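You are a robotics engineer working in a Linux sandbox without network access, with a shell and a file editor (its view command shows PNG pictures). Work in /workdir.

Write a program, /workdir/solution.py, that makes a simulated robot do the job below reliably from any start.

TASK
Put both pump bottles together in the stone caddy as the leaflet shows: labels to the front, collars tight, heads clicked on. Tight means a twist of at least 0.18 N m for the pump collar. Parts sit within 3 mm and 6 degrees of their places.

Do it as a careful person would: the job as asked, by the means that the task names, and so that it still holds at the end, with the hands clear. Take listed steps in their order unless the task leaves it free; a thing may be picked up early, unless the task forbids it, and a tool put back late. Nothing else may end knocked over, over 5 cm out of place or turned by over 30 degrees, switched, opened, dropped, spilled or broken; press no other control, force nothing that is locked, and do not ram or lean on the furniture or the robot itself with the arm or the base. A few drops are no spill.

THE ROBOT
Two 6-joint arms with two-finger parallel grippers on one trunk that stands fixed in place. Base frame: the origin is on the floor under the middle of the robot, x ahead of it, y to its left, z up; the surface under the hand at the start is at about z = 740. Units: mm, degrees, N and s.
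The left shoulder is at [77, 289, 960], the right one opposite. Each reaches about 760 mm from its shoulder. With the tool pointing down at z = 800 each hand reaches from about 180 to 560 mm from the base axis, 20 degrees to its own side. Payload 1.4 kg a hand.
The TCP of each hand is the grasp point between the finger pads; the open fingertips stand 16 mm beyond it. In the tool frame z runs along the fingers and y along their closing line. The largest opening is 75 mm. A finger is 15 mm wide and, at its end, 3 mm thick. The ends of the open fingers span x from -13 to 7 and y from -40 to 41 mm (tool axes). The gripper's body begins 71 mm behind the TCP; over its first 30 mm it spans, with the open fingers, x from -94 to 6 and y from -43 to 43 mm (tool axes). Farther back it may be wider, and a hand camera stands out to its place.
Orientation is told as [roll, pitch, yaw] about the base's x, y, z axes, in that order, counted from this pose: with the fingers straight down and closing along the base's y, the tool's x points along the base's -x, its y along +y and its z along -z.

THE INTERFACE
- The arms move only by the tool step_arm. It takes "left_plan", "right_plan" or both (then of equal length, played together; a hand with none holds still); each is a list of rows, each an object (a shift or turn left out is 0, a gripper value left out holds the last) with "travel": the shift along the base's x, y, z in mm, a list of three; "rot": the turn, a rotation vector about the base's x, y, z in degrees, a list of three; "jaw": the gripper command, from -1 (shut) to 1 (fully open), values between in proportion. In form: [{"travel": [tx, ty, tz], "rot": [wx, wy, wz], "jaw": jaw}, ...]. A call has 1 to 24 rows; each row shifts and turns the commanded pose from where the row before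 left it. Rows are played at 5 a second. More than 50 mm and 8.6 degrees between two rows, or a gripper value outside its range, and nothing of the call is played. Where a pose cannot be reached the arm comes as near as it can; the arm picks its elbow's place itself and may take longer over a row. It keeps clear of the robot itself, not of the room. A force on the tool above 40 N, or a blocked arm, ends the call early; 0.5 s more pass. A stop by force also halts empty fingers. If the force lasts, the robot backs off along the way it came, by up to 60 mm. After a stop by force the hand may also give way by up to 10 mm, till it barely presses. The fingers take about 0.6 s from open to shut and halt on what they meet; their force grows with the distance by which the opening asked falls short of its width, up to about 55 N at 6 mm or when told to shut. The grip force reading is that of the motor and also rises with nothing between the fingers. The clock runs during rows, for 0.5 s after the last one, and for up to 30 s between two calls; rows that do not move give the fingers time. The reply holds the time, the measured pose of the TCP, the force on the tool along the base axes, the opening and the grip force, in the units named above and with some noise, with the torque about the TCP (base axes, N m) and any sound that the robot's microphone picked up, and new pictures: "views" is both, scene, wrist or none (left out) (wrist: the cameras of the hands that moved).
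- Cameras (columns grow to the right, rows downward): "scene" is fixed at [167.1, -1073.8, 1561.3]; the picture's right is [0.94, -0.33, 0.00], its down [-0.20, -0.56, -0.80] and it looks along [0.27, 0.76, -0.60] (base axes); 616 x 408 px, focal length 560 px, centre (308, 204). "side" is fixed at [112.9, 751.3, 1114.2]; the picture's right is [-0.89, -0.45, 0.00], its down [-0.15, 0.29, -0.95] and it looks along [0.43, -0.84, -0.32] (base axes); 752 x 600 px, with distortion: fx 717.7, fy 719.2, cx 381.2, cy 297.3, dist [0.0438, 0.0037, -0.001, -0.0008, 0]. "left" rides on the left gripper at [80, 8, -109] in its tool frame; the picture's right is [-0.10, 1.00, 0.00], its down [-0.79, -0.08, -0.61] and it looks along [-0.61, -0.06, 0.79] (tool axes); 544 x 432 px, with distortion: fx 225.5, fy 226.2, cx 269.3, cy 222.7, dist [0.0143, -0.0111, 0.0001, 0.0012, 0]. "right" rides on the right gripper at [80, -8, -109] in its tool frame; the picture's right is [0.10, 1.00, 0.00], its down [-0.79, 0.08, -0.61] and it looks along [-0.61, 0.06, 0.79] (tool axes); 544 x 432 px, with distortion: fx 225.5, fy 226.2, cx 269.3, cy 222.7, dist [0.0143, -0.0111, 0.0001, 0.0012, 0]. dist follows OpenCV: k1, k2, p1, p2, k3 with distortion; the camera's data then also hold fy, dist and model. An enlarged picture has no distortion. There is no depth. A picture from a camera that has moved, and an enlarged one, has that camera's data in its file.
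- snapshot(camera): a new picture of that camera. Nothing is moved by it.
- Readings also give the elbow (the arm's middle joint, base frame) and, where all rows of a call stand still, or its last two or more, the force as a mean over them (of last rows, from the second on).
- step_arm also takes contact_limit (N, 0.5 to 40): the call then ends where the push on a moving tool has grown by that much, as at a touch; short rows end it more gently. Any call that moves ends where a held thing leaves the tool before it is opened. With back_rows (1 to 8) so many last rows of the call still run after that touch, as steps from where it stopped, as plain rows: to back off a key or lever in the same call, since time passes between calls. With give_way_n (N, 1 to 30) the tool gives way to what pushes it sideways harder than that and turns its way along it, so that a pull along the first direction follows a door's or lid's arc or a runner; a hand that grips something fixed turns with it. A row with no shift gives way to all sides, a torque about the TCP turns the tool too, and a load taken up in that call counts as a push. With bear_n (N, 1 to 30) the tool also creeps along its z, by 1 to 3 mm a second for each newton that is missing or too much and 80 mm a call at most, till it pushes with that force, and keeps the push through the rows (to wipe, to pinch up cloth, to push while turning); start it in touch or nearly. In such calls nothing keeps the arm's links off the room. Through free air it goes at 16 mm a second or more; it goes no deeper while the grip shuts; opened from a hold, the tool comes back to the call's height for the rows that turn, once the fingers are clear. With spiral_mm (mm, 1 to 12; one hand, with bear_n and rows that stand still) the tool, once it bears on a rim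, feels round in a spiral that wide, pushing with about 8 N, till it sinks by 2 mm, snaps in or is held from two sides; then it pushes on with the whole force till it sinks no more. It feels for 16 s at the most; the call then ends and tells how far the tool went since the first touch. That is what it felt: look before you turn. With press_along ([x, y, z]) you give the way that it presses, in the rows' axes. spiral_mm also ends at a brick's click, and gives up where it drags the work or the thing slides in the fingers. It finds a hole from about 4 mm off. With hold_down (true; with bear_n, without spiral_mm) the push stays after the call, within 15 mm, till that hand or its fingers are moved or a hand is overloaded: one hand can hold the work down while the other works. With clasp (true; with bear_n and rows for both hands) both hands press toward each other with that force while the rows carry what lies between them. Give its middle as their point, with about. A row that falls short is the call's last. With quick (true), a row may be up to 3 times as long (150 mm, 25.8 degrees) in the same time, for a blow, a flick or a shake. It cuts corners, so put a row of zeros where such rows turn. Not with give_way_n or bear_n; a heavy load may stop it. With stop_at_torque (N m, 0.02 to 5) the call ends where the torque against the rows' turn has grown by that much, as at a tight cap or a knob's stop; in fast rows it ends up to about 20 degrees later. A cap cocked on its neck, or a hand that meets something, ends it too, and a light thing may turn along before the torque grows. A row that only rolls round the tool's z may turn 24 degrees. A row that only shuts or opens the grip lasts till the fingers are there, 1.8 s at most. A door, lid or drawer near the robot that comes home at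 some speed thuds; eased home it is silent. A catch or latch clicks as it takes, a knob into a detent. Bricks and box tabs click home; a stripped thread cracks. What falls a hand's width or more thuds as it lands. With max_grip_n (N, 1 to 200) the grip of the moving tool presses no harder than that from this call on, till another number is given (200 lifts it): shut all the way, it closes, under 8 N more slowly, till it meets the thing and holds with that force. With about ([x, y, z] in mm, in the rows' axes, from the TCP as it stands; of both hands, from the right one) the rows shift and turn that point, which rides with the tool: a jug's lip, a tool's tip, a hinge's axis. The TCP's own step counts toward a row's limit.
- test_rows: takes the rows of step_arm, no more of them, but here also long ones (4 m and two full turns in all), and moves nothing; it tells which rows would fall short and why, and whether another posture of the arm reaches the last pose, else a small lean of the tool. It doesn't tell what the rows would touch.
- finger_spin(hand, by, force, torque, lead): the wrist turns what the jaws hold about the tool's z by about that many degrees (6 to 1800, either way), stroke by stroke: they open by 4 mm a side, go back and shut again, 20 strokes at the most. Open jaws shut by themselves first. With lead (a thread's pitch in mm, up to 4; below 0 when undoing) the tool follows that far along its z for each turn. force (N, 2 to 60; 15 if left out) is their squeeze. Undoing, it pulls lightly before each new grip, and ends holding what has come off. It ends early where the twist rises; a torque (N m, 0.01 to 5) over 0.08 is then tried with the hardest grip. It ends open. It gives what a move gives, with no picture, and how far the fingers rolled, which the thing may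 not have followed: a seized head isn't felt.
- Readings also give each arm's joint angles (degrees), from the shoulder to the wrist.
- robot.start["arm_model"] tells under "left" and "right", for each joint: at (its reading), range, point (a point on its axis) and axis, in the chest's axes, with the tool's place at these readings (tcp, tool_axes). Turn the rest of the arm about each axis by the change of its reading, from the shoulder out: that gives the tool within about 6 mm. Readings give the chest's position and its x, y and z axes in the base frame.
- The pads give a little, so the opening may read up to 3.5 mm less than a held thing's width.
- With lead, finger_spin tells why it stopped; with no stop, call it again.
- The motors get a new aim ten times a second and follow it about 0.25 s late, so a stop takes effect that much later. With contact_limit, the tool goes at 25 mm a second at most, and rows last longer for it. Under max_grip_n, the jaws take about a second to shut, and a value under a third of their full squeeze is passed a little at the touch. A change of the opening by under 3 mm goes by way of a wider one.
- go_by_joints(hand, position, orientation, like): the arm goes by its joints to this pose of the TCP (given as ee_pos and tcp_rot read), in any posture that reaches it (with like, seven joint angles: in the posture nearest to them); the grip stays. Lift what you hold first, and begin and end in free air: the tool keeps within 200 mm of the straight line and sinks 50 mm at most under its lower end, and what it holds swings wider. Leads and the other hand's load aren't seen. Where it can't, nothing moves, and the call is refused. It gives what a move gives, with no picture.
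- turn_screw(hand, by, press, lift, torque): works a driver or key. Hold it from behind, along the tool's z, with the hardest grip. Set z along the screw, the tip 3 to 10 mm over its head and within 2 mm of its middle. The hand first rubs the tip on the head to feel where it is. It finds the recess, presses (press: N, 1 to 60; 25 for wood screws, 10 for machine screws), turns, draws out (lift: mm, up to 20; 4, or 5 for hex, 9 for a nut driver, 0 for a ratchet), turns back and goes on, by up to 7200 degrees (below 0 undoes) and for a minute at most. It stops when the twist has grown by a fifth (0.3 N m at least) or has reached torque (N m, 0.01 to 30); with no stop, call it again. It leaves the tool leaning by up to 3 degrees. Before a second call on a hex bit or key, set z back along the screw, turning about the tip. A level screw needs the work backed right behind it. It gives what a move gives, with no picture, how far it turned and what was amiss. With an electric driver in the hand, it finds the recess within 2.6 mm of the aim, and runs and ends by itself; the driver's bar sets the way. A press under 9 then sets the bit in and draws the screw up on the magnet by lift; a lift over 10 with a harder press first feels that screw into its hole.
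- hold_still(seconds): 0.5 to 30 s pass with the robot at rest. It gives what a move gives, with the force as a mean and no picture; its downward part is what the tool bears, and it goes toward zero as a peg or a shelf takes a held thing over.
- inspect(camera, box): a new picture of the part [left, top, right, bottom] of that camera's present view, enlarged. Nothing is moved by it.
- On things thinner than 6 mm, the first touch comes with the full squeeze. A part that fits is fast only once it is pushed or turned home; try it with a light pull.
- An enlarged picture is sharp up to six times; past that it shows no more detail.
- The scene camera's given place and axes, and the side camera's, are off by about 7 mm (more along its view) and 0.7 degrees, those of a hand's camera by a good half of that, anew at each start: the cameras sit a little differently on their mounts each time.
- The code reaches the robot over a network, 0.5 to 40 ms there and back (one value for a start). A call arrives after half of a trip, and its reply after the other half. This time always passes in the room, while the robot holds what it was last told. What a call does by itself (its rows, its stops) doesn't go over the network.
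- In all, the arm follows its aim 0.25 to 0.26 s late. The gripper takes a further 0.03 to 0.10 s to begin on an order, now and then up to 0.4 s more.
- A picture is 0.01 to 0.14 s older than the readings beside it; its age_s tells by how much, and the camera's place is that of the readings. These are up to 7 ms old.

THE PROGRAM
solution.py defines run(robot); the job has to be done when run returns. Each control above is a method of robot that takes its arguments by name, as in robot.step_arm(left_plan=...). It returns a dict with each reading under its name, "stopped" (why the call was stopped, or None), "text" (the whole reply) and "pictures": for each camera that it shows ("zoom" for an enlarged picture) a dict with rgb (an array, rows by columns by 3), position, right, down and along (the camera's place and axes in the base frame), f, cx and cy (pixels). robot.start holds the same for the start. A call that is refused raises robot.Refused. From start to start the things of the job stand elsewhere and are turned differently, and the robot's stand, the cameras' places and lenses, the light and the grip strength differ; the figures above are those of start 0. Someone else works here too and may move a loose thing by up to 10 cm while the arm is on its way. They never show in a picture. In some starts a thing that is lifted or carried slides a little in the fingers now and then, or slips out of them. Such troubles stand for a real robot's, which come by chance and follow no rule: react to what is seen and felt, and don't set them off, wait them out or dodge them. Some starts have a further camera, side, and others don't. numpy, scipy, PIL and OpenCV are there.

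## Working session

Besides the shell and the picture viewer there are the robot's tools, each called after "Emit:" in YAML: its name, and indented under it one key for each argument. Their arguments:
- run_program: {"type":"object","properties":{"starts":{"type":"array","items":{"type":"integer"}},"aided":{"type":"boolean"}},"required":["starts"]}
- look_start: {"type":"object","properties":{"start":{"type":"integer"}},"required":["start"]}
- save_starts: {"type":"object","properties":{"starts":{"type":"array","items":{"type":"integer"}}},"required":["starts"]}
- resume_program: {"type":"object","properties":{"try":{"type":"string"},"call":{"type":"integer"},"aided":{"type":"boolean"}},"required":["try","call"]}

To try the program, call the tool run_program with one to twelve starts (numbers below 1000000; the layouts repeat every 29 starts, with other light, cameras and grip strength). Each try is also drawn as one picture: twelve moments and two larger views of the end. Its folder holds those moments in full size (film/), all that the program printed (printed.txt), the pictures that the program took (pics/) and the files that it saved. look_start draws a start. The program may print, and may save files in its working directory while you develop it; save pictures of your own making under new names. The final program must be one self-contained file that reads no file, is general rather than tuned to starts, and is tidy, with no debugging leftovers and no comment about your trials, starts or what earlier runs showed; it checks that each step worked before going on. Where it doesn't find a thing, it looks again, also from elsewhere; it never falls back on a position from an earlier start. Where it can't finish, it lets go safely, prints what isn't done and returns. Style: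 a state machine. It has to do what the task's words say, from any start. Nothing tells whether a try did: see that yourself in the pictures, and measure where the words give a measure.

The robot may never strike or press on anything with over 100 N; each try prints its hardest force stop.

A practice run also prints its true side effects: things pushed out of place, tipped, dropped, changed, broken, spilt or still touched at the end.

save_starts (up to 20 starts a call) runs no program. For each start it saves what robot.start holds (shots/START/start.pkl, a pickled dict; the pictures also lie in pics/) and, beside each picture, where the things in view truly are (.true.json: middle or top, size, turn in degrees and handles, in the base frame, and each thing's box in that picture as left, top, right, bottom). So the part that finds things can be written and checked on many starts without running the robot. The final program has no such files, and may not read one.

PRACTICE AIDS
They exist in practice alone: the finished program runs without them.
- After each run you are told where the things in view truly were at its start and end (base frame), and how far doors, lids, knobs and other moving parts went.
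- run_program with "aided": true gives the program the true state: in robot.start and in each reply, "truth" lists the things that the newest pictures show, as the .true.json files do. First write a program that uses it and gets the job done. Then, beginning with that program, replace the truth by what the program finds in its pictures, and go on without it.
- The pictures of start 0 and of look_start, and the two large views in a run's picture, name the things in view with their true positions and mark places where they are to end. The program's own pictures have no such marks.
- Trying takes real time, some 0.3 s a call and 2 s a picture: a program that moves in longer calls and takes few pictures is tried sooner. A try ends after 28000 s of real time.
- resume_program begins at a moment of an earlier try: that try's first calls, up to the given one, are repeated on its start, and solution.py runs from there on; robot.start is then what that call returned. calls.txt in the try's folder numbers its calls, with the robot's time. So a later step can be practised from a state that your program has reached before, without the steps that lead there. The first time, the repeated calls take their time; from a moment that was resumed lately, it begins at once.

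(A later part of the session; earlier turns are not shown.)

```bash
cd /workdir; cat src/45_scene.py; sed -n 1,330p src/50_rig.py
```

```text
# ---------------------------------------------------------------------------- the scene

BOTTLES = ("amber", "green")
PUMP_PARTS = ("barrel", "spring", "piston", "collar", "head")
DARK_KINDS = ("caddy", "collar", "head")
KIT = Counter(("leaflet", "caddy", "stand") + BOTTLES + 2 * PUMP_PARTS)
TRUNK = (np.eye(4), [Block(160, 500, 0, 0, 850)])
FINISHED_BOTTLE = BOTTLE_BLOCKS + [post(21, 96, 170)]
POCKET_FLOOR = 8.0
FULL_TRUST = 3


class Scene:
    """The arms, the cameras and the things, with what hides or blocks what."""

    def __init__(self, start):
        self.belief = belief = Belief()
        self.arms = [Arm(belief, name, start) for name in HANDS]
        self.fixed_cameras = [Camera(belief, None, camera_pose(data), (6, 6, 12, 0.6, 0.6, 0.6), name, data)
                              for name, data in start["pictures"].items() if name in ("scene", "side")]
        self.things, self.stand_home = [], None
        self.pockets = {side: Frame(belief, None, shift(x=POCKET_X[side], z=POCKET_FLOOR), np.zeros(6))
                        for side in BOTTLES}

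    def enlist(self, kind):
        self.things.append(Thing(self.belief, kind))
        return self.things[-1]

    def weed(self):
        """Of two like things that would fill the same space, forgets the one that is trusted less."""
        for thing, double in itertools.combinations([each for each in self.known() if each.parent is None], 2):
            if double.kind == thing.kind and norm(double.middle - thing.middle) < thing.shape.radius / 2:
                double.trust = 0

    def anchor(self):
        """Ties the pockets to the caddy, and notes where the stand belongs once it is found."""
        for pocket in self.pockets.values():
            pocket.parent = self.best("caddy") or pocket.parent
        stand = self.best("stand")
        if stand and stand.trust > 1 and not self.stand_home:
            self.stand_home = Frame(self.belief, stand, np.eye(4), np.zeros(6))
            self.stand_home.attach(None)

    def known(self, *kinds):
        """The things whose place is known, the most trusted first."""
        return sorted((thing for thing in self.things if thing.trust > 0 and (thing.kind in kinds or not kinds)),
                      key=lambda thing: -thing.trust)

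    def best(self, kind):
        return next(iter(self.known(kind)), None)

    def unread(self):
        """The upright things whose lettered side is not yet known."""
        return [thing for thing in self.known()
                if not thing.is_read and thing.pose[Z, Z] > 0.9 and thing is self.best(thing.kind)]

    def loose(self, *kinds):
        return [thing for thing in self.known(*kinds or ("stand",) + BOTTLES + PUMP_PARTS) if thing.parent is None]

    def lost(self, *kinds):
        return [thing for thing in self.things if thing.trust <= 0 and thing.kind in kinds]

    def missing(self):
        return KIT - Counter(thing.kind for thing in self.known())

    def stand_turn(self, placed):
        """How far the long axis of the stand, in this pose, is turned from the way it belongs."""
        turn = angle(placed[:3, X], (self.stand_home or self.best("stand")).pose[:3, X])
        return min(turn, 180 - turn)

    def stand_goal(self):
        """The pose to which the stand has to go back; None if it is there."""
        stand = self.best("stand")
        if not (stand and self.stand_home):
            return None
        home = self.stand_home.pose
        home = home @ spin(Z, 180 * (angle(home[:3, X], stand.pose[:3, X]) > 90))
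        return home if norm(unscrew(inv(home) @ stand.pose)) > 22 else None

    def level_under(self, point):
        """The height of the caddy's top if that is under the point, else of the table."""
        caddy, block = self.best("caddy"), BLOCKS["caddy"][0]
        return TABLE + block.top * bool(caddy and block_distance(apply(inv(caddy.pose), point) * (1, 1, 0), block) <= 0)

    def other(self, arm):
        return self.arms[arm is self.arms[0]]

    def occlusion(self, camera, kind, place, ignore):
        """A test of which points of a thing at this place, given in the camera's frame, cannot be made out.

        The outline of a dark thing is lost in front of other dark things as well as behind them.
        """
        back = inv(camera.pose)
        middle = apply(back, place)
        dark = kind in DARK_KINDS
        covers = [(other.shape, other.pose, 1.0, dark and other.kind in DARK_KINDS)
                  for other in self.known() if other not in ignore]
        balls = np.zeros((0, 4))
        for arm in self.arms:
            covers += [(shape, placed, 1.0 if camera is arm.camera else 3.0, dark) for shape, placed in arm.outlines()]
            if camera is not arm.camera:
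                covers.append((CAMERA_SHAPE, arm.tool.pose, 0.0, dark))
                balls = np.vstack([balls, place_balls(back, arm.link_balls(arm.joints))])
        near = []
        for shape, placed, grow, behind in covers:
            centre = apply(back @ placed, shape.middle)
            size = sum(math.asin(min(1, radius / norm(place))) for radius, place
                       in ((shape.radius, centre), (SHAPES[kind].radius + 20, middle)))
            if angle(centre, middle) * DEG < size:
                near.append((shape, inv(back @ placed), grow, 3 * behind))

        def hidden(points, outer=True):
            reach = np.clip(points @ balls[:, :3].T / (points * points).sum(1, keepdims=True), 0, 1)
            result = (norm(reach[..., None] * points[:, None] - balls[:, :3], axis=2) < balls[:, 3]).any(1)
            for shape, into, grow, beyond in near:
                result |= shape.hides(into[:3, 3], apply(into, (1 + beyond * outer) * points), grow)
            return result

        return hidden

    def obstacles(self, ignore=()):
        return [TRUNK] + [(thing.pose, thing.blocks) for thing in self.known() if thing not in ignore]

    def lasting(self):
        """The obstacles that are there to stay, now or later."""
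        reserved = [(pocket, FINISHED_BOTTLE) for pocket in self.pockets.values()]
        reserved += [(thing, thing.blocks) for thing in self.known("leaflet", "caddy")]
        reserved.append((self.stand_home, BLOCKS["stand"]))
        return [TRUNK] + [(frame.pose, blocks) for frame, blocks in reserved if frame]

    @staticmethod
    def distances(balls, obstacles, table=TABLE):
        """The distance of each ball to the table or the nearest obstacle, as far as that is under 40 mm."""
        flat = balls.reshape(-1, 4)
        points, radii = np.ascontiguousarray(flat[:, :3]), flat[:, 3]
        room = points[:, 2] - table - radii
        squares = (points * points).sum(1)
        for placed, blocks in obstacles:
            size = max(norm([b.half_x, b.half_y + abs(b.y), max(b.top, -b.foot)]) for b in blocks)
            origin = placed[:3, 3]
            near = np.flatnonzero(squares - 2 * points @ origin + origin @ origin < (size + 40 + radii) ** 2)
            if len(near):
                local = apply(inv(placed), points[near])
                for block in blocks:
                    room[near] = np.minimum(room[near], block_distance(local, block) - radii[near])
        return room.reshape(balls.shape[:-1])


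# ---------------------------------------------------------------------------- moving and looking

ROW_TRAVEL, ROW_TURN, MAX_ROWS = 45.0, 8.2, 24
GREATEST_LAG = 11.0


class Setback(Exception):
    """A step did not go as planned."""


class Rig:
    """Talks to the robot, and keeps the scene up to date with its replies.

    Snapped tells whether a snap has been heard since the fingers last closed.
    """

    def __init__(self, robot, scene):
        self.robot, self.scene, self.reply, self.snapped = robot, scene, robot.start, False

    @property
    def fell_short(self):
        return "out of reach" in self.reply["text"]

    def take(self, reply):
        self.reply = reply
        self.snapped |= "snap" in str(reply.get("heard"))
        for arm in self.scene.arms:
            arm.follow(arm.reading(reply))
            arm.gap = reply[arm.name + "_finger_gap"]

    def play(self, arm, rows, **options):
        """Plays the rows as far as the arm can follow them; returns why they were stopped, or None."""
        for first in range(0, len(rows), MAX_ROWS):
            self.take(self.robot.step_arm(**{arm.name + "_plan": rows[first:first + MAX_ROWS]}, **options))
            if self.reply["stopped"]:
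                arm.aim = arm.joints
            if self.reply["stopped"] or self.fell_short:
                break
        return self.reply["stopped"]

    def relax(self, arm):
        """Aims the arm at where it stands, so that it no longer strains against anything."""
        arm.feel_stop()
        joints = arm.joints.clip(LOWEST + 1, HIGHEST - 1)
        tool = arm.shoulder @ forward(joints) @ inv(TOOL_DOWN)
        with contextlib.suppress(self.robot.Refused):
            self.take(self.robot.go_by_joints(
                hand=arm.name, position=tool[:3, 3].tolist(), like=list(self.reply[arm.name + "_joint angles"]),
                orientation=Rotation.from_matrix(tool[:3, :3]).as_euler("xyz", degrees=True).tolist()))
            arm.aim = joints

    @staticmethod
    def rows(postures, pace):
        """Rows along straight lines in joint space, starting and ending gently."""
        postures = np.array(postures)
        knots = np.arange(len(postures))

        def steps(at):
            tools = forward(np.stack([np.interp(at, knots, joint) for joint in postures.T], 1))
            return np.diff(tools[:, :3, 3], axis=0), rotvec(tools[1:] @ inv(tools[:-1]))

        fine = np.linspace(0, knots[-1], 20 * knots[-1] + 1)
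        travel, turn = steps(fine)
        time = np.r_[0, np.maximum(norm(travel, axis=1) / ROW_TRAVEL, norm(turn, axis=1) / ROW_TURN).cumsum()] / pace
        shares = np.ones(1) if time[-1] < 0.5 else np.r_[0.5, np.ones(math.ceil(time[-1]) - 1), 0.5]
        travel, turn = steps(np.interp(np.r_[0, shares.cumsum()] / shares.sum() * time[-1], time, fine))
        return [{"travel": a.tolist(), "rot": b.tolist()} for a, b in zip(travel, turn)]

    def drive(self, arm, postures, pace=1.0, gap=None, touching=False, **options):
        """Moves the aim through the postures. In free air, where the arm comes to rest shows where it is aiming."""
        rows = self.rows([arm.aim, *postures], pace)
        if gap is not None:
            rows[0]["jaw"] = self.jaw(gap)
        arm.aim = postures[-1]
        stopped = self.play(arm, rows, **options)
        if stopped and not (touching and options):
            raise Setback(f"the {arm.name} arm was stopped: {stopped}")
        if arm.held and arm.gap < EMPTY_GAP:
            raise Setback(f"the {arm.held.kind} has slipped from the fingers")
        if arm.lag() > GREATEST_LAG and not touching:
            raise Setback(f"the {arm.name} hand was held back")
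        if self.fell_short:
            self.relax(arm)
        elif not touching:
            arm.aim = arm.aim + 0.4 * (arm.joints - arm.aim)
        return stopped

    def trace(self, arm, tools, force):
        """Moves the aim through tool poses that lie close together, one in each row, bearing down more and more."""
        postures = np.vstack([arm.aim, arm.joints_for(np.array(tools))])
        give = yielding(arm.joints, -force, apply(inv(arm.base.pose), arm.held.middle))
        postures += np.linspace(0, give, len(postures))
        arm.aim = postures[-1]
        stopped = self.play(arm, [row for pair in zip(postures, postures[1:]) for row in self.rows(pair, 1.0)])
        if stopped:
            raise Setback(f"the {arm.name} arm was stopped: {stopped}")

    def push(self, arm, joints, force, point):
        """Aims so far past a posture that the hand pushes upwards with this force at the point, and in no other way."""
        self.drive(arm, [joints + yielding(joints, force, apply(inv(arm.base.pose), point))], 0.1, touching=True)

    def load(self, arm, weight, point):
        """Takes on a weight at the point, or gives it off; the arm then bends otherwise than its motors read."""
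        self.push(arm, arm.aim, weight, point)
        arm.aim = arm.joints
        arm.wobble.loosen(4 * WOBBLE)

    @staticmethod
    def line(arm, goal):
        """Postures that take the tool straight to the goal."""
        start = arm.tool_at(arm.aim)
        step = unscrew(inv(start) @ goal)
        parts = np.linspace(0, 1, 2 + int(norm(step) / 12))[1:]
        return arm.joints_for(np.array([start @ screw(part * step) for part in parts]))

    def glide(self, arm, goal, pace=0.35, **options):
        postures = self.line(arm, goal)
        if arm.leeway(postures).min() < -2:
            raise Setback(f"the {arm.name} arm does not reach")
        return self.drive(arm, postures, pace, **options)

    def settle(self, arm, goal, tries=4):
        """Glides to the goal, and makes up for what the joints' friction holds back."""
        for _ in range(tries):
            if norm(unscrew(inv(arm.tool.pose) @ goal)) > 1.0:
                self.glide(arm, goal)

    def rise(self, arm, height, pace=0.4):
        """Upwards into free air, as far as the arm reaches."""
        postures = self.line(arm, aloft(arm.tool.pose, height))
        postures = postures[np.minimum.accumulate(arm.leeway(postures)) > min(-0.5, arm.leeway(arm.joints))]
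        if len(postures):
            self.drive(arm, postures, pace, touching=True)
            if arm.lag() > GREATEST_LAG:
                self.relax(arm)
            arm.aim = arm.joints

    @staticmethod
    def jaw(gap):
        return float(np.clip(2 * gap / FULL_GAP - 1, -1, 1))

    def grip(self, arm, force):
        arm.squeezing, self.snapped = True, False
        self.play(arm, [{"jaw": -1.0}], max_grip_n=force)

    def open(self, arm, gap):
        self.play(arm, [{"jaw": self.jaw(gap)}])
        arm.squeezing = False

    def picture(self, camera, points=None, margin=0.0):
        """A new picture, enlarged around the points if any are given; None if they are out of view."""
        if points is None:
            data = self.robot.snapshot(camera=camera.name)["pictures"][camera.name]
        else:
            local = apply(inv(camera.pose), points)
            local = local[local[:, 2] > 30]
            if not len(local):
                return None
            pixels = camera.f * local[:, :2] / local[:, 2:] + camera.centre
            low, high = np.maximum(pixels.min(0), 0), np.minimum(pixels.max(0), camera.size)
            if (high <= low).any():
                return None
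            wanted = high - low + 2 * margin * camera.f / local[:, 2].mean()
            size = camera.size * np.clip((wanted / camera.size).max(), 1 / 6, 1)
            corner = np.clip((low + high - size) / 2, 0, camera.size - size)
            frame = np.round(np.r_[corner, corner + size]).astype(int).tolist()
            data = self.robot.inspect(camera=camera.name, box=frame)["pictures"]["zoom"]
        for arm in self.scene.arms:
            if camera is arm.camera:
                arm.follow(camera_pose(data) @ inv(arm.mount))
        return Picture(camera, data)


def verdict(verdicts):
    """True if any picture shows the thing, else False if any shows that it is not there, else None."""
    return max(verdicts, key=[None, False, True].index, default=None)


class Eyes:
    """Measures where things are whose place is roughly known."""

    def __init__(self, rig, scene):
        self.rig, self.scene, self.belief = rig, scene, scene.belief

    def fit(self, picture, frame, shape, hidden):
        placed = self.belief.between(picture.camera, frame)[0]
        middle = apply(placed, shape.middle)
        along_view = carried(inv(pose(swing(UP, middle), middle)) @ placed)
        across, deep = 0.1 + 0.0002 * norm(middle), 0.006 * norm(middle)
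        floor = along_view @ variances((across, across, deep, 0.5, 0.5, 0.2)) @ along_view.T
        fit = Fit(picture, shape, placed, self.belief.spread(picture.camera, frame) + floor, hidden).best()
        fit.absorb = lambda: self.belief.absorb(picture.camera, frame, fit.step, fit.information, floor)
        return fit

    def find_fingers(self, arm, picture):
        """Learns how the camera sits on its hand from the outline of the fingers."""
        shape = Shape(finger_pieces(-1, arm.gap) + finger_pieces(1, arm.gap), DARK)
        mount = arm.camera.local
        fit = self.fit(picture, arm.tool, shape,
                       lambda points, _: GRIPPER_SHAPE.hides(mount[:3, 3], apply(mount, points)))
        if fit.match > 0.55:
            fit.absorb()
        return fit.match > 0.55

    def probe(self, picture, thing):
        hidden = self.scene.occlusion(picture.camera, thing.kind, thing.middle, [thing])
        return self.fit(picture, thing, thing.shape, hidden)

    def find_spout(self, picture, head, fit):
        """The round body of a head fits at any turn, so the head is turned to where its spout is clearly seen."""
        if fit.share < 0.5 or not 0.4 < fit.match < 0.93 or fit.spout() > 0.12:
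            return fit
        best = max(fit.spun(), key=Fit.spout)
        if best.spout() < max(fit.spout(), 0) + 0.08 or best.match < max(fit.match + 0.06, 0.8):
            return fit
        head.turn_frame(best.phase + best.step[5])
        head.loosen((0, 0, 0, 0, 0, 5))
        return self.probe(picture, head)

    def sight(self, picture, thing):
        """True if the thing is seen about where it should be, False if it is not, None if the picture does not tell."""
        fit = self.probe(picture, thing)
        if thing.kind == "head" and not any(thing is arm.held for arm in self.scene.arms):
            fit = self.find_spout(picture, thing, fit)
        doubt = self.doubt(picture.camera, thing)
        if fit.share < 0.2:
            if fit.share > 0.08 and fit.match > 0.8 and fit.surprise < 6 and doubt < 2:
                fit.absorb()
            return None
        if fit.match < 0.45 or fit.surprise > 30:
            return False
        if fit.match < (thing.shape.sure if doubt < 8.5 else thing.shape.clear):
            return None
        fit.absorb()
        return True

    def doubt(self, camera, thing):
        """The greatest standard deviation of the thing's middle across the camera's line of sight."""
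        sight = apply(inv(thing.pose), camera.pose[:3, 3]) - thing.shape.middle
        carry = carried(pose(swing(UP, sight), thing.shape.middle))[:2]
        return math.sqrt(np.linalg.eigvalsh(carry @ self.belief.spread(camera, thing) @ carry.T)[-1])

    def in_view(self, camera, thing):
        """The points of the thing's outline that the camera should see, and their share of the whole."""
        placed = inv(camera.pose) @ thing.pose
        points, _, outer = thing.shape.contour(inv(placed)[:3, 3], 80)
        local = apply(placed, points[outer])
        pixels = camera.f * local[:, :2] / np.maximum(local[:, 2:], 1) + camera.centre
        seen = (local[:, 2] > 30) & (pixels > 0).all(1) & (pixels < camera.size).all(1)
        seen[seen] = ~self.scene.occlusion(camera, thing.kind, thing.middle, [thing])(local[seen])
        return apply(camera.pose, local[seen]), seen.sum() / max(len(seen), 1)

    def close_up(self, camera, things, least=0.15):
        """An enlarged picture of those of the things of which enough is in view, or None."""
        views = [(thing, *self.in_view(camera, thing)) for thing in things]
        shown = [(thing, points) for thing, points, share in views if share > least]
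        if not shown:
            return None
        return self.rig.picture(camera, np.vstack([points for _, points in shown]),
                                5 + 3 * max(self.doubt(camera, thing) for thing, _ in shown))

    def look(self, camera, *things, also=()):
        """One enlarged picture of the things, with a verdict on each; the others are measured if they show."""
        picture = self.close_up(camera, things)
        if not picture:
            return [None] * len(things)
        for thing in also:
            self.sight(picture, thing)
        return [self.sight(picture, thing) for thing in things]

    def seek(self, arm, thing):
        """The verdict of a hand's camera on a thing; a loose one that is not seen at once is sought farther afield."""
        seen = self.look(arm.camera, thing)[0]
        if seen is False and not thing.parent:
            arm.wobble.loosen(6 * WOBBLE)
            thing.stir(7, 3)
            return bool(self.look(arm.camera, thing)[0])
        return seen

    def gauge(self, cameras, thing, socket, heights, guides):
        """Puts a part at that of the heights in the socket at which it is seen best, and gives the verdict on it.

        The first height is the one that is expected. The guides are things nearby that show where the socket is.
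        Against a picture that shows the place empty, only a clear sight counts.
        """
        turn = spin(Z, heading((inv(socket.pose) @ thing.pose)[:3, X]))
        span = np.vstack([apply(socket.pose @ shift(z=z), thing.shape.points) for z in heights])
        span = span[span[:, 2] > span[:, 2].max() - 130]
        pictures = list(filter(None, (self.rig.picture(camera, span, 10) for camera in cameras)))
        for picture, guide in itertools.product(pictures, guides):
            self.sight(picture, guide)

        def evidence(height):
            thing.put(socket, shift(z=height) @ turn, (0.7, 0.7, 1.3, 1.5, 1.5, 3))
            fits = [self.probe(picture, thing) for picture in pictures]
            return 0.2 * (height == heights[0]) + sum(fit.match - thing.shape.sure + 0.05 - 0.01 * fit.surprise
                                                      for fit in fits if fit.share > 0.2)

        if evidence(heights[0]) < 0.6:
            evidence(max(heights, key=evidence))
        verdicts = [self.sight(picture, thing) for picture in pictures]
        if False not in verdicts:
            return verdict(verdicts)
        return any(self.probe(picture, thing).match > thing.shape.clear
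                   for picture in itertools.compress(pictures, verdicts))

    def find_held(self, arm):
        """Measures how the held thing sits in the fingers, where it may have slid or swung; False if it is gone."""
        thing, pad = arm.held, shift(*PAD)
        thing.loosen((1.5, 0.3, 1.5, 0.5, 4, 0.5), arm.tool.pose @ pad)
        seen = self.look(arm.camera, thing)[0]
        if seen:
            return True
        thing.loosen((5, 1, 5, 4, 8, 4), arm.tool.pose @ pad)
        believed = thing.local
        swung = {degrees: pad @ spin(Y, degrees) @ inv(pad) @ believed for degrees in range(-105, 106, 15)}
        picture = self.rig.picture(arm.camera, np.vstack([apply(arm.tool.pose @ local, thing.shape.points)
                                                          for local in swung.values()]), 10)

        def match(degrees):
            thing.local = swung[degrees]
            fit = self.probe(picture, thing)
            return fit.match * min(fit.share / 0.4, 1) - abs(degrees) / 1000 - 0.1 * bool(degrees)

        if picture and match(max(swung, key=match)) > 0.6 and self.sight(picture, thing):
            return True
        thing.local = believed
        return seen is None
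```

```bash
cd /workdir; ls runs/061_start290004/ov | head -60; ls runs/061_start290004/st | head; cat tmp/mp.py; cat dev/ld.py; cat dev/B; cat dev/survey.py; cat dev/fault.py | head -80; cat dev/faults.json
```

```text
001.jpg
002.jpg
003.jpg
004.jpg
005.jpg
006.jpg
007.jpg
008.jpg
009.jpg
010.jpg
011.jpg
012.jpg
013.jpg
014.jpg
015.jpg
016.jpg
017.jpg
018.jpg
019.jpg
020.jpg
021.jpg
022.jpg
023.jpg
024.jpg
025.jpg
026.jpg
027.jpg
028.jpg
029.jpg
030.jpg
031.jpg
032.jpg
033.jpg
034.jpg
035.jpg
036.jpg
037.jpg
038.jpg
039.jpg
040.jpg
041.jpg
042.jpg
043.jpg
044.jpg
045.jpg
046.jpg
047.jpg
048.jpg
049.jpg
050.jpg
051.jpg
052.jpg
053.jpg
054.jpg
055.jpg
056.jpg
057.jpg
058.jpg
059.jpg
060.jpg
149_choose.pkl
156_grasp.pkl
161_insert.pkl
185_choose.pkl
189_choose.pkl
191_choose.pkl
195_choose.pkl
199_choose.pkl
202_choose.pkl
208_choose.pkl
import sys,glob,cv2,json,numpy as np
run=sys.argv[1];lo,hi=int(sys.argv[2]),int(sys.argv[3])
ims=[]
for f in sorted(glob.glob(f'runs/{run}/pics/*.png')):
    n=int(f.split('/')[-1].split('_')[0])
    if lo<=n<=hi:
        im=cv2.resize(cv2.imread(f),(400,310));cv2.putText(im,f.split('/')[-1],(3,20),0,.7,(0,255,255),2);ims.append(im)
        try:
            j=json.load(open(f[:-3]+'json'));print(f.split('/')[-1],np.round(j['position']),np.round(j['along'],2))
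        except Exception as e: pass
ims=ims[:12]
while len(ims)%4: ims.append(0*ims[0])
cv2.imwrite('tmp/a.png',np.vstack([np.hstack(ims[k:k+4]) for k in range(0,len(ims),4)]))
from dev.lib import *
import dev.lib as _l, pickle as _pickle
_l._pickle=_pickle
class Spy: pass
_l.Spy=Spy
exec(open('/workdir/dev/state.py').read(),_l.__dict__)
def load(p): return _l.load_state('/workdir/runs/'+p)
import glob as _glob
@functools.lru_cache
def _picmap(run):
    ns=[int(l.split()[0]) for l in open(f'/workdir/runs/{run}/calls.txt') if 'inspect' in l or 'snapshot' in l]
    fs=sorted((f for f in _glob.glob(f'/workdir/runs/{run}/pics/*.png') if '/000_' not in f),key=lambda f:int(f.split('/')[-1].split('_')[0]))
    return {n:f[:-4] for n,f in zip(ns,fs)}
def picfile(run,n): return _picmap(run).get(n)
def picof(job,run,n,cam=None):
    import json
    f=picfile(run,n);d=json.load(open(f+'.json'));d['rgb']=cv2.imread(f+'.png')[...,::-1]
    if cam is None:
        cams=job.scene.fixed_cameras;cam=min(cams,key=lambda c:norm(c.pose[:3,3]-d['position']))
        if norm(cam.pose[:3,3]-d['position'])>80:
            import re
            nm=[m.group(1) for l in open(f'/workdir/runs/{run}/log.txt') for m in [re.match(r'\[(?:%d|%d|%d) .* fit \d+ (left|right) '%(n,n+1,n+2),l)] if m][0]
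            cam=[a.camera for a in job.scene.arms if a.name==nm][0]
    for a in job.scene.arms:
        if cam is a.camera: a.follow(camera_pose(d)@inv(a.mount))
    return Picture(cam,d)
def drawfit(fit):
    im=fit.picture.rgb[...,::-1].copy();t=fit.trace
    for p,o,f in zip(t.pixels,t.outer,fit.found): cv2.circle(im,tuple(int(v) for v in np.round(p)),1,(0,255,0) if f and o else (255,255,0) if f else (0,0,255) if o else (255,0,255),-1)
    return im
#!/bin/bash
cd /workdir; python dev/build.py dev/wrap.py dev/state.py dev/trace.py "$@"
_ALL={}
_picture=Rig.picture
def _p(self,*a,**k):
    r=_picture(self,*a,**k)
    for t in DEV.truth: _ALL[(t['name'],round(t['centre'][0]/8),round(t['centre'][1]/8))]=t
    return r
Rig.picture=_p
def _stop(self):
    DEV.truth=list(_ALL.values());out=[]
    known=self.scene.known(*LOOKS)
    pairs=[(t,true_of(t)) for t in known]
    ds=np.array([(t.middle-u['centre'])[:2] for t,u in pairs if u]);mid=np.median(ds,0)
    for t,u in pairs:
        if not u: continue
        d=norm((t.middle-u['centre'])[:2]-mid);y=wrap(heading(t.pose[:3,X])-u['yaw'])
        if d>9 or (t.kind in FACING+('caddy',) and abs(y)>6): out.append(f'{t.kind} t{t.trust} off {d:.0f} yaw {y:.0f}')
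    extra=Counter(t.kind for t in known)-KIT
    line=f'SURVEY calls {DEV.calls} missing {dict(self.scene.missing())} extra {dict(extra)} {out} first {self.move.thing.kind} {self.move.cost:.1f}'
    log(line);print(line)
_stop.__name__='approach';Job.approach=_stop
import json as _json
_START=_os.getcwd().split('start')[-1]
_FAULTS=_json.load(open('/workdir/dev/faults.json')).get(_START,[])
_carry=Job.carry;_play=Rig.play
class _F: armed=None
def _fcarry(self):
    _F.armed=next((f for f in _FAULTS if f[0]==self.move.thing.kind),None) if self.move.goal is not None else None
    try: return _carry(self)
    finally: _F.armed=None
_fcarry.__name__='carry';Job.carry=_fcarry
def _fplay(self,arm,rows,**o):
    f=_F.armed
    if not (f and arm.held): return _play(self,arm,rows,**o)
    _FAULTS.remove(f);_F.armed=None
    n=max(1,int(len(rows)*f[1]));rows=[dict(r) for r in rows[:n]]
    if len(rows)>1: _play(self,arm,rows[:-1])
    rows[-1]['jaw']=self.jaw(arm.gap+12)
    _play(self,arm,rows[-1:]+[{},{},{}]);_play(self,arm,[{'jaw':-1.0}]);arm.aim=arm.joints
    log('FAULT',f,'at',arm.held.middle)
    return 'the held thing left the tool (injected)'
Rig.play=_fplay
_choose=Job.choose
def _fchoose(self):
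    for f in list(_FAULTS):
        if f[0].startswith('turn'):
            self.scene.best(f[0][4:]).turn_frame(f[1]);_FAULTS.remove(f);log('FAULT',f)
    return _choose(self)
_fchoose.__name__='choose';Job.choose=_fchoose
{"1013":[["amber",0.85],["green",0.85]],
"1014":[["amber",0.95],["green",0.75]],
"1015":[["green",0.9],["barrel",0.9]],
"1016":[["amber",0.8],["barrel",0.85]],
"1017":[["green",0.8],["barrel",0.95]],
"1018":[["amber",0.9],["barrel",0.8]],
"1019":[["green",0.95],["barrel",0.9],["barrel",0.85]],
"1020":[["amber",0.7],["green",0.7]],
"1021":[["green",0.88],["amber",0.88]],
"1022":[["amber",1.0],["barrel",1.0]]}
```

```bash
cd /workdir; grep -nE "caddy" runs/061_start290004/log.txt | head -40; python -m tmp.mp 061_start290004 20 24; sed -n 20,26p runs/061_start290004/calls.txt
```

```text
6:[5 t4 c5]   blob scene grey [579.  66.] 3483 [('caddy', 17903, 0)]
7:[5 t4 c5]    rough caddy m1.00 s1.00 r1
8:[5 t4 c5]   fit 3 scene caddy m1.00 s1.00 x1 step [ -2.9 -10.    9.2   0.3  -0.6   0.1] scale 2.4
9:[5 t4 c5]        caddy at [573.2  48.2 755.5] tilt 0.1 yaw 10.5 TRUE d=[-7.8 14.2 -0.5] tilt 0 yaw 9.0
10:[6 t4 c5]   blob scene grey [ 287. -350.] 6057 [('caddy', 14970, 0), ('collar', 1575, 0), ('head', 1296, 0)]
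11:[6 t4 c5]    rough caddy m0.20 s0.98 r1
66:[21 t4 c10]   blob side grey [ 280. -327.] 17349 [('caddy', 7983, 0), ('collar', 1408, 0), ('head', 1057, 0)]
67:[21 t4 c10]    rough caddy m0.66 s1.00 r1
68:[21 t4 c10]   fit 16 side caddy m0.66 s1.00 x0 step [-0.7 -0.2  0.9 -0.1  0.   0.1] scale 2.1
69:[21 t4 c10]        caddy at [ 256.5 -493.2  755.5] tilt 0.0 yaw 89.6 TRUE d=[-324.5 -527.2   -0.5] tilt 0 yaw 9.0
70:[22 t4 c10]   blob side grey [ 282. -118.] 8785 [('caddy', 7158, 0), ('collar', 1369, 0)]
71:[22 t4 c10]    rough caddy m0.46 s1.00 r9
73:[23 t4 c10]   blob side grey [583.  53.] 4061 [('caddy', 11060, 0), ('collar', 1318, 0), ('spring', 577, 0)]
74:[23 t4 c10]    rough caddy m0.92 s1.00 r1
75:[23 t4 c10]    rough caddy m0.92 s1.00 r1
76:[23 t4 c10]   fit 17 side caddy m1.00 s0.92 x0 step [ 0.8  0.7 -0.1 -0.1  0.2 -0.3] scale 3.0
77:[23 t4 c10]        caddy at [575.7  39.5 755.5] tilt 0.1 yaw 10.0 TRUE d=[-5.3  5.5 -0.5] tilt 0 yaw 9.0
104:[38 t17 c12]   blob left grey [619. -19.] 1712 [('caddy', 14204, 0), ('head', 1143, 0)]
105:[38 t17 c12]    rough caddy m1.00 s1.00 r4
106:[38 t17 c12]    rough caddy m1.00 s1.00 r4
107:[38 t17 c12]   fit 30 left caddy m1.00 s1.00 x1 step [ 0.4 -0.5 -0.6 -0.8  0.9  1.4] scale 2.1
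108:[38 t17 c12]        caddy at [575.1  38.  755.6] tilt 0.2 yaw 10.2 TRUE d=[-5.9  4.  -0.4] tilt 0 yaw 9.0
132:[50 t17 c13]   fit 41 left caddy m0.89 s0.77 x6 step [-4.2 -9.3  2.3 -0.1  1.  -0.3] scale 2.2
133:[50 t17 c13]        caddy at [ 256.  -503.6  755.5] tilt 0.3 yaw 89.9 TRUE d=[-325.  -537.6   -0.5] tilt 0 yaw 9.0
146:[60 t29 c18]   blob right grey [550.   9.] 1860 [('caddy', 11290, 0), ('spring', 570, 0)]
147:[60 t29 c18]    rough caddy m0.92 s1.00 r4
148:[60 t29 c18]    rough caddy m0.92 s1.00 r4
149:[60 t29 c18]   fit 45 right caddy m1.00 s1.00 x5 step [ 6.3  6.2 -5.8  1.   1.  -0.5] scale 2.0
150:[60 t29 c18]        caddy at [574.4  38.5 755.6] tilt 0.1 yaw 10.0 TRUE d=[-6.6  4.5 -0.4] tilt 0 yaw 9.0
209:[92 t66 c29]   fit 55 scene caddy m1.00 s1.00 x0 step [-0.  -0.8  0.7 -0.2  0.1 -0.1] scale 2.5
210:[92 t66 c29]        caddy at [574.4  38.7 755.5] tilt 0.1 yaw 10.0 TRUE d=[-6.6  4.7 -0.5] tilt 0 yaw 9.0
211:[93 t66 c29]   fit 56 side caddy m1.00 s0.89 x1 step [-0.8 -0.8  0.7 -0.2  0.  -0.1] scale 3.4
212:[93 t66 c29]        caddy at [574.3  38.9 755.6] tilt 0.1 yaw 9.9 TRUE d=[-6.7  4.9 -0.4] tilt 0 yaw 9.0
213:[95 t66 c29]   fit 57 side caddy m0.01 s1.00 x0 step [ 0.1 -0.1  0.   0.   0.   0. ] scale 4.2
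216:[98 t66 c29]   fit 59 scene caddy m0.07 s0.51 x0 step [-1.1  0.2 -0.4  0.   0.1 -0. ] scale 4.2
222:[103 t66 c30]   blob left grey [ 291. -279.] 2987 [('caddy', 1809, 0), ('collar', 1563, 0), ('head', 1174, 0)]
223:[103 t66 c30]    rough caddy m0.00 s1.00 r11
243:[113 t80 c32]   blob right grey [572.  67.] 6626 [('caddy', 9781, 0)]
244:[113 t80 c32]    rough caddy m1.00 s0.52 r0
245:[113 t80 c32]    rough caddy m1.00 s0.52 r0
020_zoom.png [ 478. -725. 1433.] [-0.    0.73 -0.68]
021_zoom.png [ 478. -725. 1433.] [-0.    0.73 -0.68]
022_zoom.png [   12. -1121.  1145.] [ 0.39  0.89 -0.22]
023_zoom.png [   12. -1121.  1145.] [ 0.39  0.89 -0.22]
024_zoom.png [   12. -1121.  1145.] [ 0.39  0.89 -0.22]
20 12.5 s inspect
21 13.1 s inspect
22 13.6 s inspect
23 14.0 s inspect
24 14.3 s inspect
25 14.4 s inspect
26 14.5 s inspect
```

View /workdir/tmp/a.png

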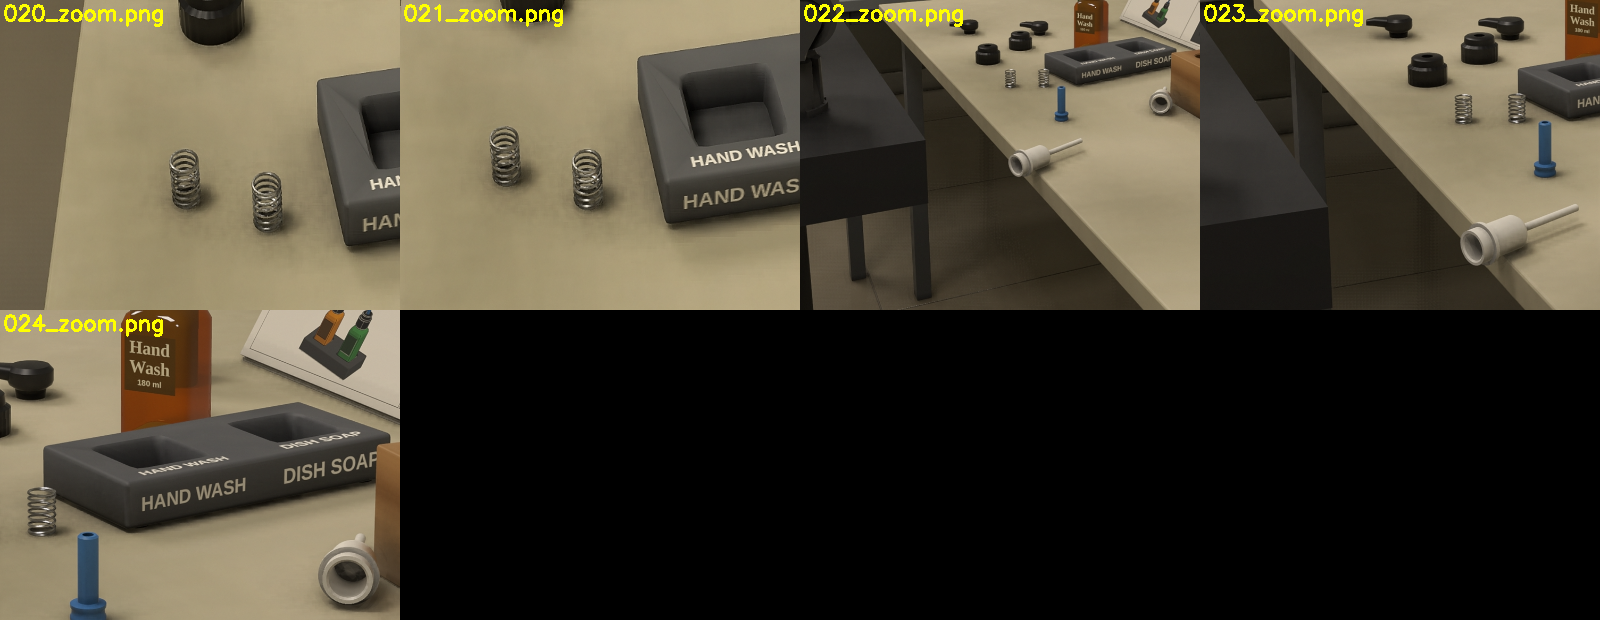

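```bash
cd /workdir; cat runs/060_start290021/printed.txt | head -20; sed -n 55,135p runs/060_start290021/calls.txt | awk '{printf "%s | ", $0} END {print ""}'; ls runs/060_start290021/pics/*.png | wc -l; python -m tmp.mp 060_start290021 58 69
```

```text
Setback in set_down: the green has slipped from the fingers.
Setback in grasp: the fingers did not close on the green.
Setback in grasp: the fingers did not close on the green.
Setback in grasp: the fingers did not close on the green.
Setback in grasp: the fingers did not close on the green.
Setback in grasp: the fingers did not close on the green.
Setback in approach: the green is not where it was.
Setback in grasp: the fingers did not close on the green.
Setback in grasp: the fingers did not close on the green.
Setback in grasp: the fingers did not close on the green.
Setback in grasp: the fingers did not close on the green.
Setback in grasp: the fingers did not close on the green.
Setback in grasp: the fingers did not close on the green.
Setback in grasp: the fingers did not close on the green.
Setback in grasp: the fingers did not close on the green.
Setback in grasp: the fingers did not close on the green.
Not done: the bottle is not in place on the amber side; the barrel is not in place on the amber side; the spring is not in place on the amber side; the piston is not in place on the amber side; the collar is not in place on the amber side; the head is not in place on the amber side; the bottle is not in place on the green side; the barrel is not in place on the green side; the spring is not in place on the green side; the piston is not in place on the green side; the collar is not in place on the green side; the head is not in place on the green side.
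55 27.4 s inspect | 56 31.2 s step_arm | 57 31.3 s snapshot | 58 31.4 s inspect | 59 39.0 s step_arm | 60 42.3 s step_arm | 61 42.4 s inspect | 62 43.5 s step_arm | 63 44.6 s step_arm | 64 44.6 s inspect | 65 45.4 s step_arm | 66 46.2 s step_arm | 67 47.6 s step_arm | 68 49.0 s step_arm | 69 49.0 s inspect | 70 51.9 s step_arm | 71 51.9 s inspect | 72 53.3 s step_arm | 73 54.3 s go_by_joints | 74 55.0 s step_arm | 75 56.0 s step_arm | 76 57.3 s step_arm | 77 57.3 s inspect | 78 57.4 s inspect | 79 57.5 s inspect | 80 57.6 s snapshot | 81 57.8 s inspect | 82 58.0 s snapshot | 83 58.2 s inspect | 84 58.3 s snapshot | 85 58.4 s inspect | 86 63.3 s step_arm | 87 63.3 s inspect | 88 64.5 s step_arm | 89 64.6 s inspect | 90 65.8 s step_arm | 91 66.9 s step_arm | 92 68.1 s step_arm | 93 68.1 s inspect | 94 68.9 s step_arm | 95 69.6 s step_arm | 96 70.6 s step_arm | 97 71.7 s step_arm | 98 72.5 s go_by_joints | 99 73.2 s step_arm | 100 74.5 s step_arm | 101 74.6 s inspect | 102 74.6 s inspect | 103 74.7 s snapshot | 104 74.9 s inspect | 105 75.0 s snapshot | 106 75.1 s inspect | 107 75.2 s inspect | 108 75.8 s inspect | 109 75.9 s snapshot | 110 76.0 s inspect | 111 76.1 s inspect | 112 76.4 s inspect | 113 79.3 s step_arm | 114 79.4 s inspect | 115 80.4 s step_arm | 116 81.5 s step_arm | 117 81.5 s inspect | 118 82.3 s step_arm | 119 83.1 s step_arm | 120 84.0 s step_arm | 121 85.1 s step_arm | 122 85.9 s go_by_joints | 123 86.6 s step_arm | 124 88.0 s step_arm | 125 88.0 s inspect | 126 88.1 s inspect | 127 88.1 s snapshot | 128 88.2 s inspect | 129 88.4 s snapshot | 130 88.5 s inspect | 131 88.6 s inspect | 132 89.2 s inspect | 133 89.3 s snapshot | 134 89.4 s inspect | 135 89.5 s inspect | 
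323
058_right.png [ 119. -286. 1154.] [ 0.77  0.38 -0.52]
059_zoom.png [ 119. -286. 1154.] [ 0.77  0.38 -0.52]
061_right.png [ 256. -266. 1175.] [ 0.84  0.24 -0.49]
062_zoom.png [ 256. -266. 1175.] [ 0.84  0.24 -0.49]
066_zoom.png [569. 264. 854.] [ 0.13 -0.95  0.27]
```

View /workdir/tmp/a.png

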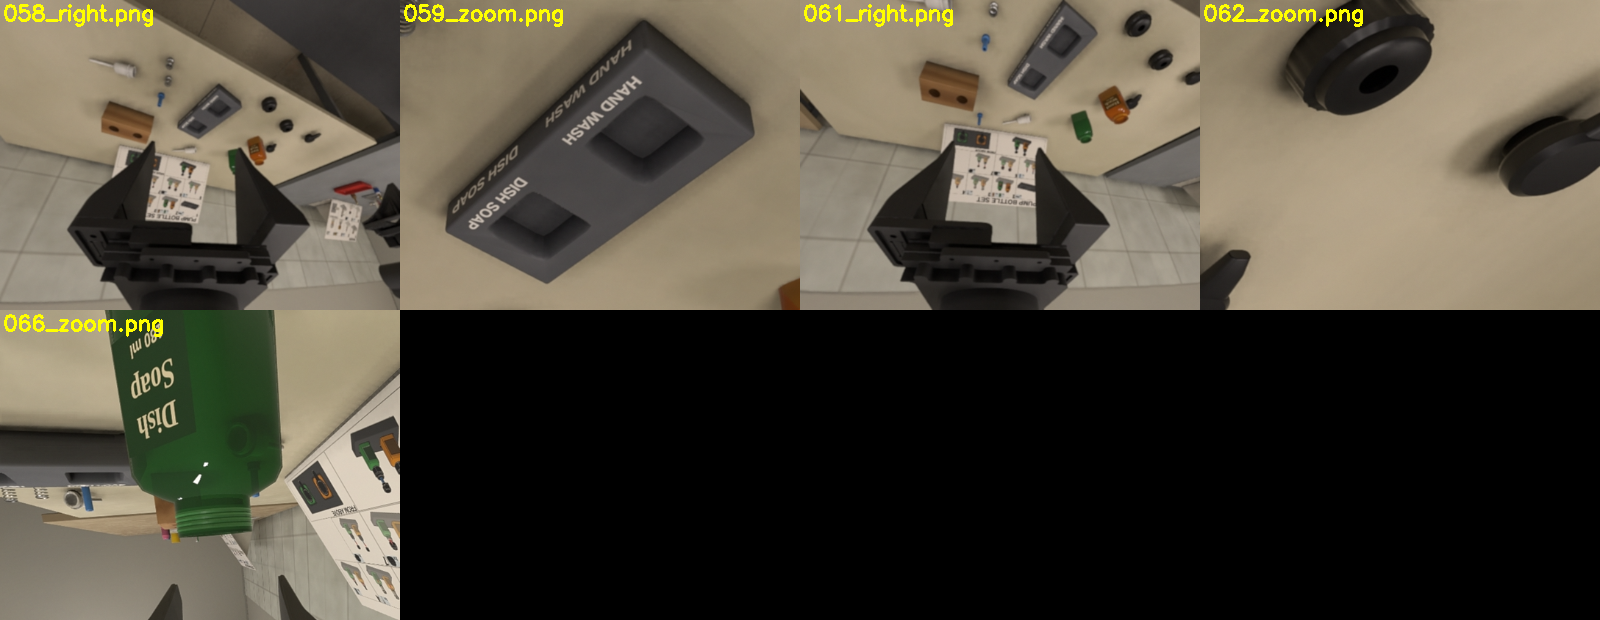

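```bash
cd /workdir; python -m tmp.mp 060_start290021 70 97; cp tmp/a.png tmp/b.png; python -m tmp.mp 060_start290021 98 125
```

```text
070_zoom.png [567. 261. 821.] [ 0.13 -0.95  0.27]
075_zoom.png [564. 260. 858.] [ 0.15 -0.95  0.27]
078_zoom.png [396. 178. 860.] [ 0.13 -0.96  0.26]
085_zoom.png [399. 178. 869.] [ 0.12 -0.96  0.25]
086_zoom.png [ 464.  550. 1635.] [-0.06 -0.59 -0.8 ]
087_zoom.png [  148. -1590.  1319.] [ 0.2   0.93 -0.3 ]
088_side.png [  148. -1590.  1319.] [ 0.2   0.93 -0.3 ]
089_zoom.png [  148. -1590.  1319.] [ 0.2   0.93 -0.3 ]
090_scene.png [ 464.  550. 1635.] [-0.06 -0.59 -0.8 ]
091_zoom.png [ 464.  550. 1635.] [-0.06 -0.59 -0.8 ]
092_left.png [399. 178. 869.] [ 0.12 -0.96  0.25]
093_zoom.png [399. 178. 869.] [ 0.12 -0.96  0.25]
096_zoom.png [399. 110. 933.] [-0.03 -0.49 -0.87]
098_zoom.png [418. 101. 959.] [-0.15 -0.55 -0.82]
102_zoom.png [397. 114. 889.] [-0.04 -0.48 -0.88]
112_zoom.png [ 464.  550. 1635.] [-0.06 -0.59 -0.8 ]
113_zoom.png [  148. -1590.  1319.] [ 0.2   0.93 -0.3 ]
114_side.png [  148. -1590.  1319.] [ 0.2   0.93 -0.3 ]
115_zoom.png [  148. -1590.  1319.] [ 0.2   0.93 -0.3 ]
116_scene.png [ 464.  550. 1635.] [-0.06 -0.59 -0.8 ]
117_zoom.png [ 464.  550. 1635.] [-0.06 -0.59 -0.8 ]
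118_zoom.png [ 464.  550. 1635.] [-0.06 -0.59 -0.8 ]
119_zoom.png [ 464.  550. 1635.] [-0.06 -0.59 -0.8 ]
120_left.png [398. 113. 926.] [-0.05 -0.48 -0.88]
121_zoom.png [398. 113. 926.] [-0.05 -0.48 -0.88]
122_zoom.png [398. 113. 926.] [-0.05 -0.48 -0.88]
123_zoom.png [398. 113. 926.] [-0.05 -0.48 -0.88]
125_zoom.png [399. 113. 928.] [-0.04 -0.48 -0.88]
```

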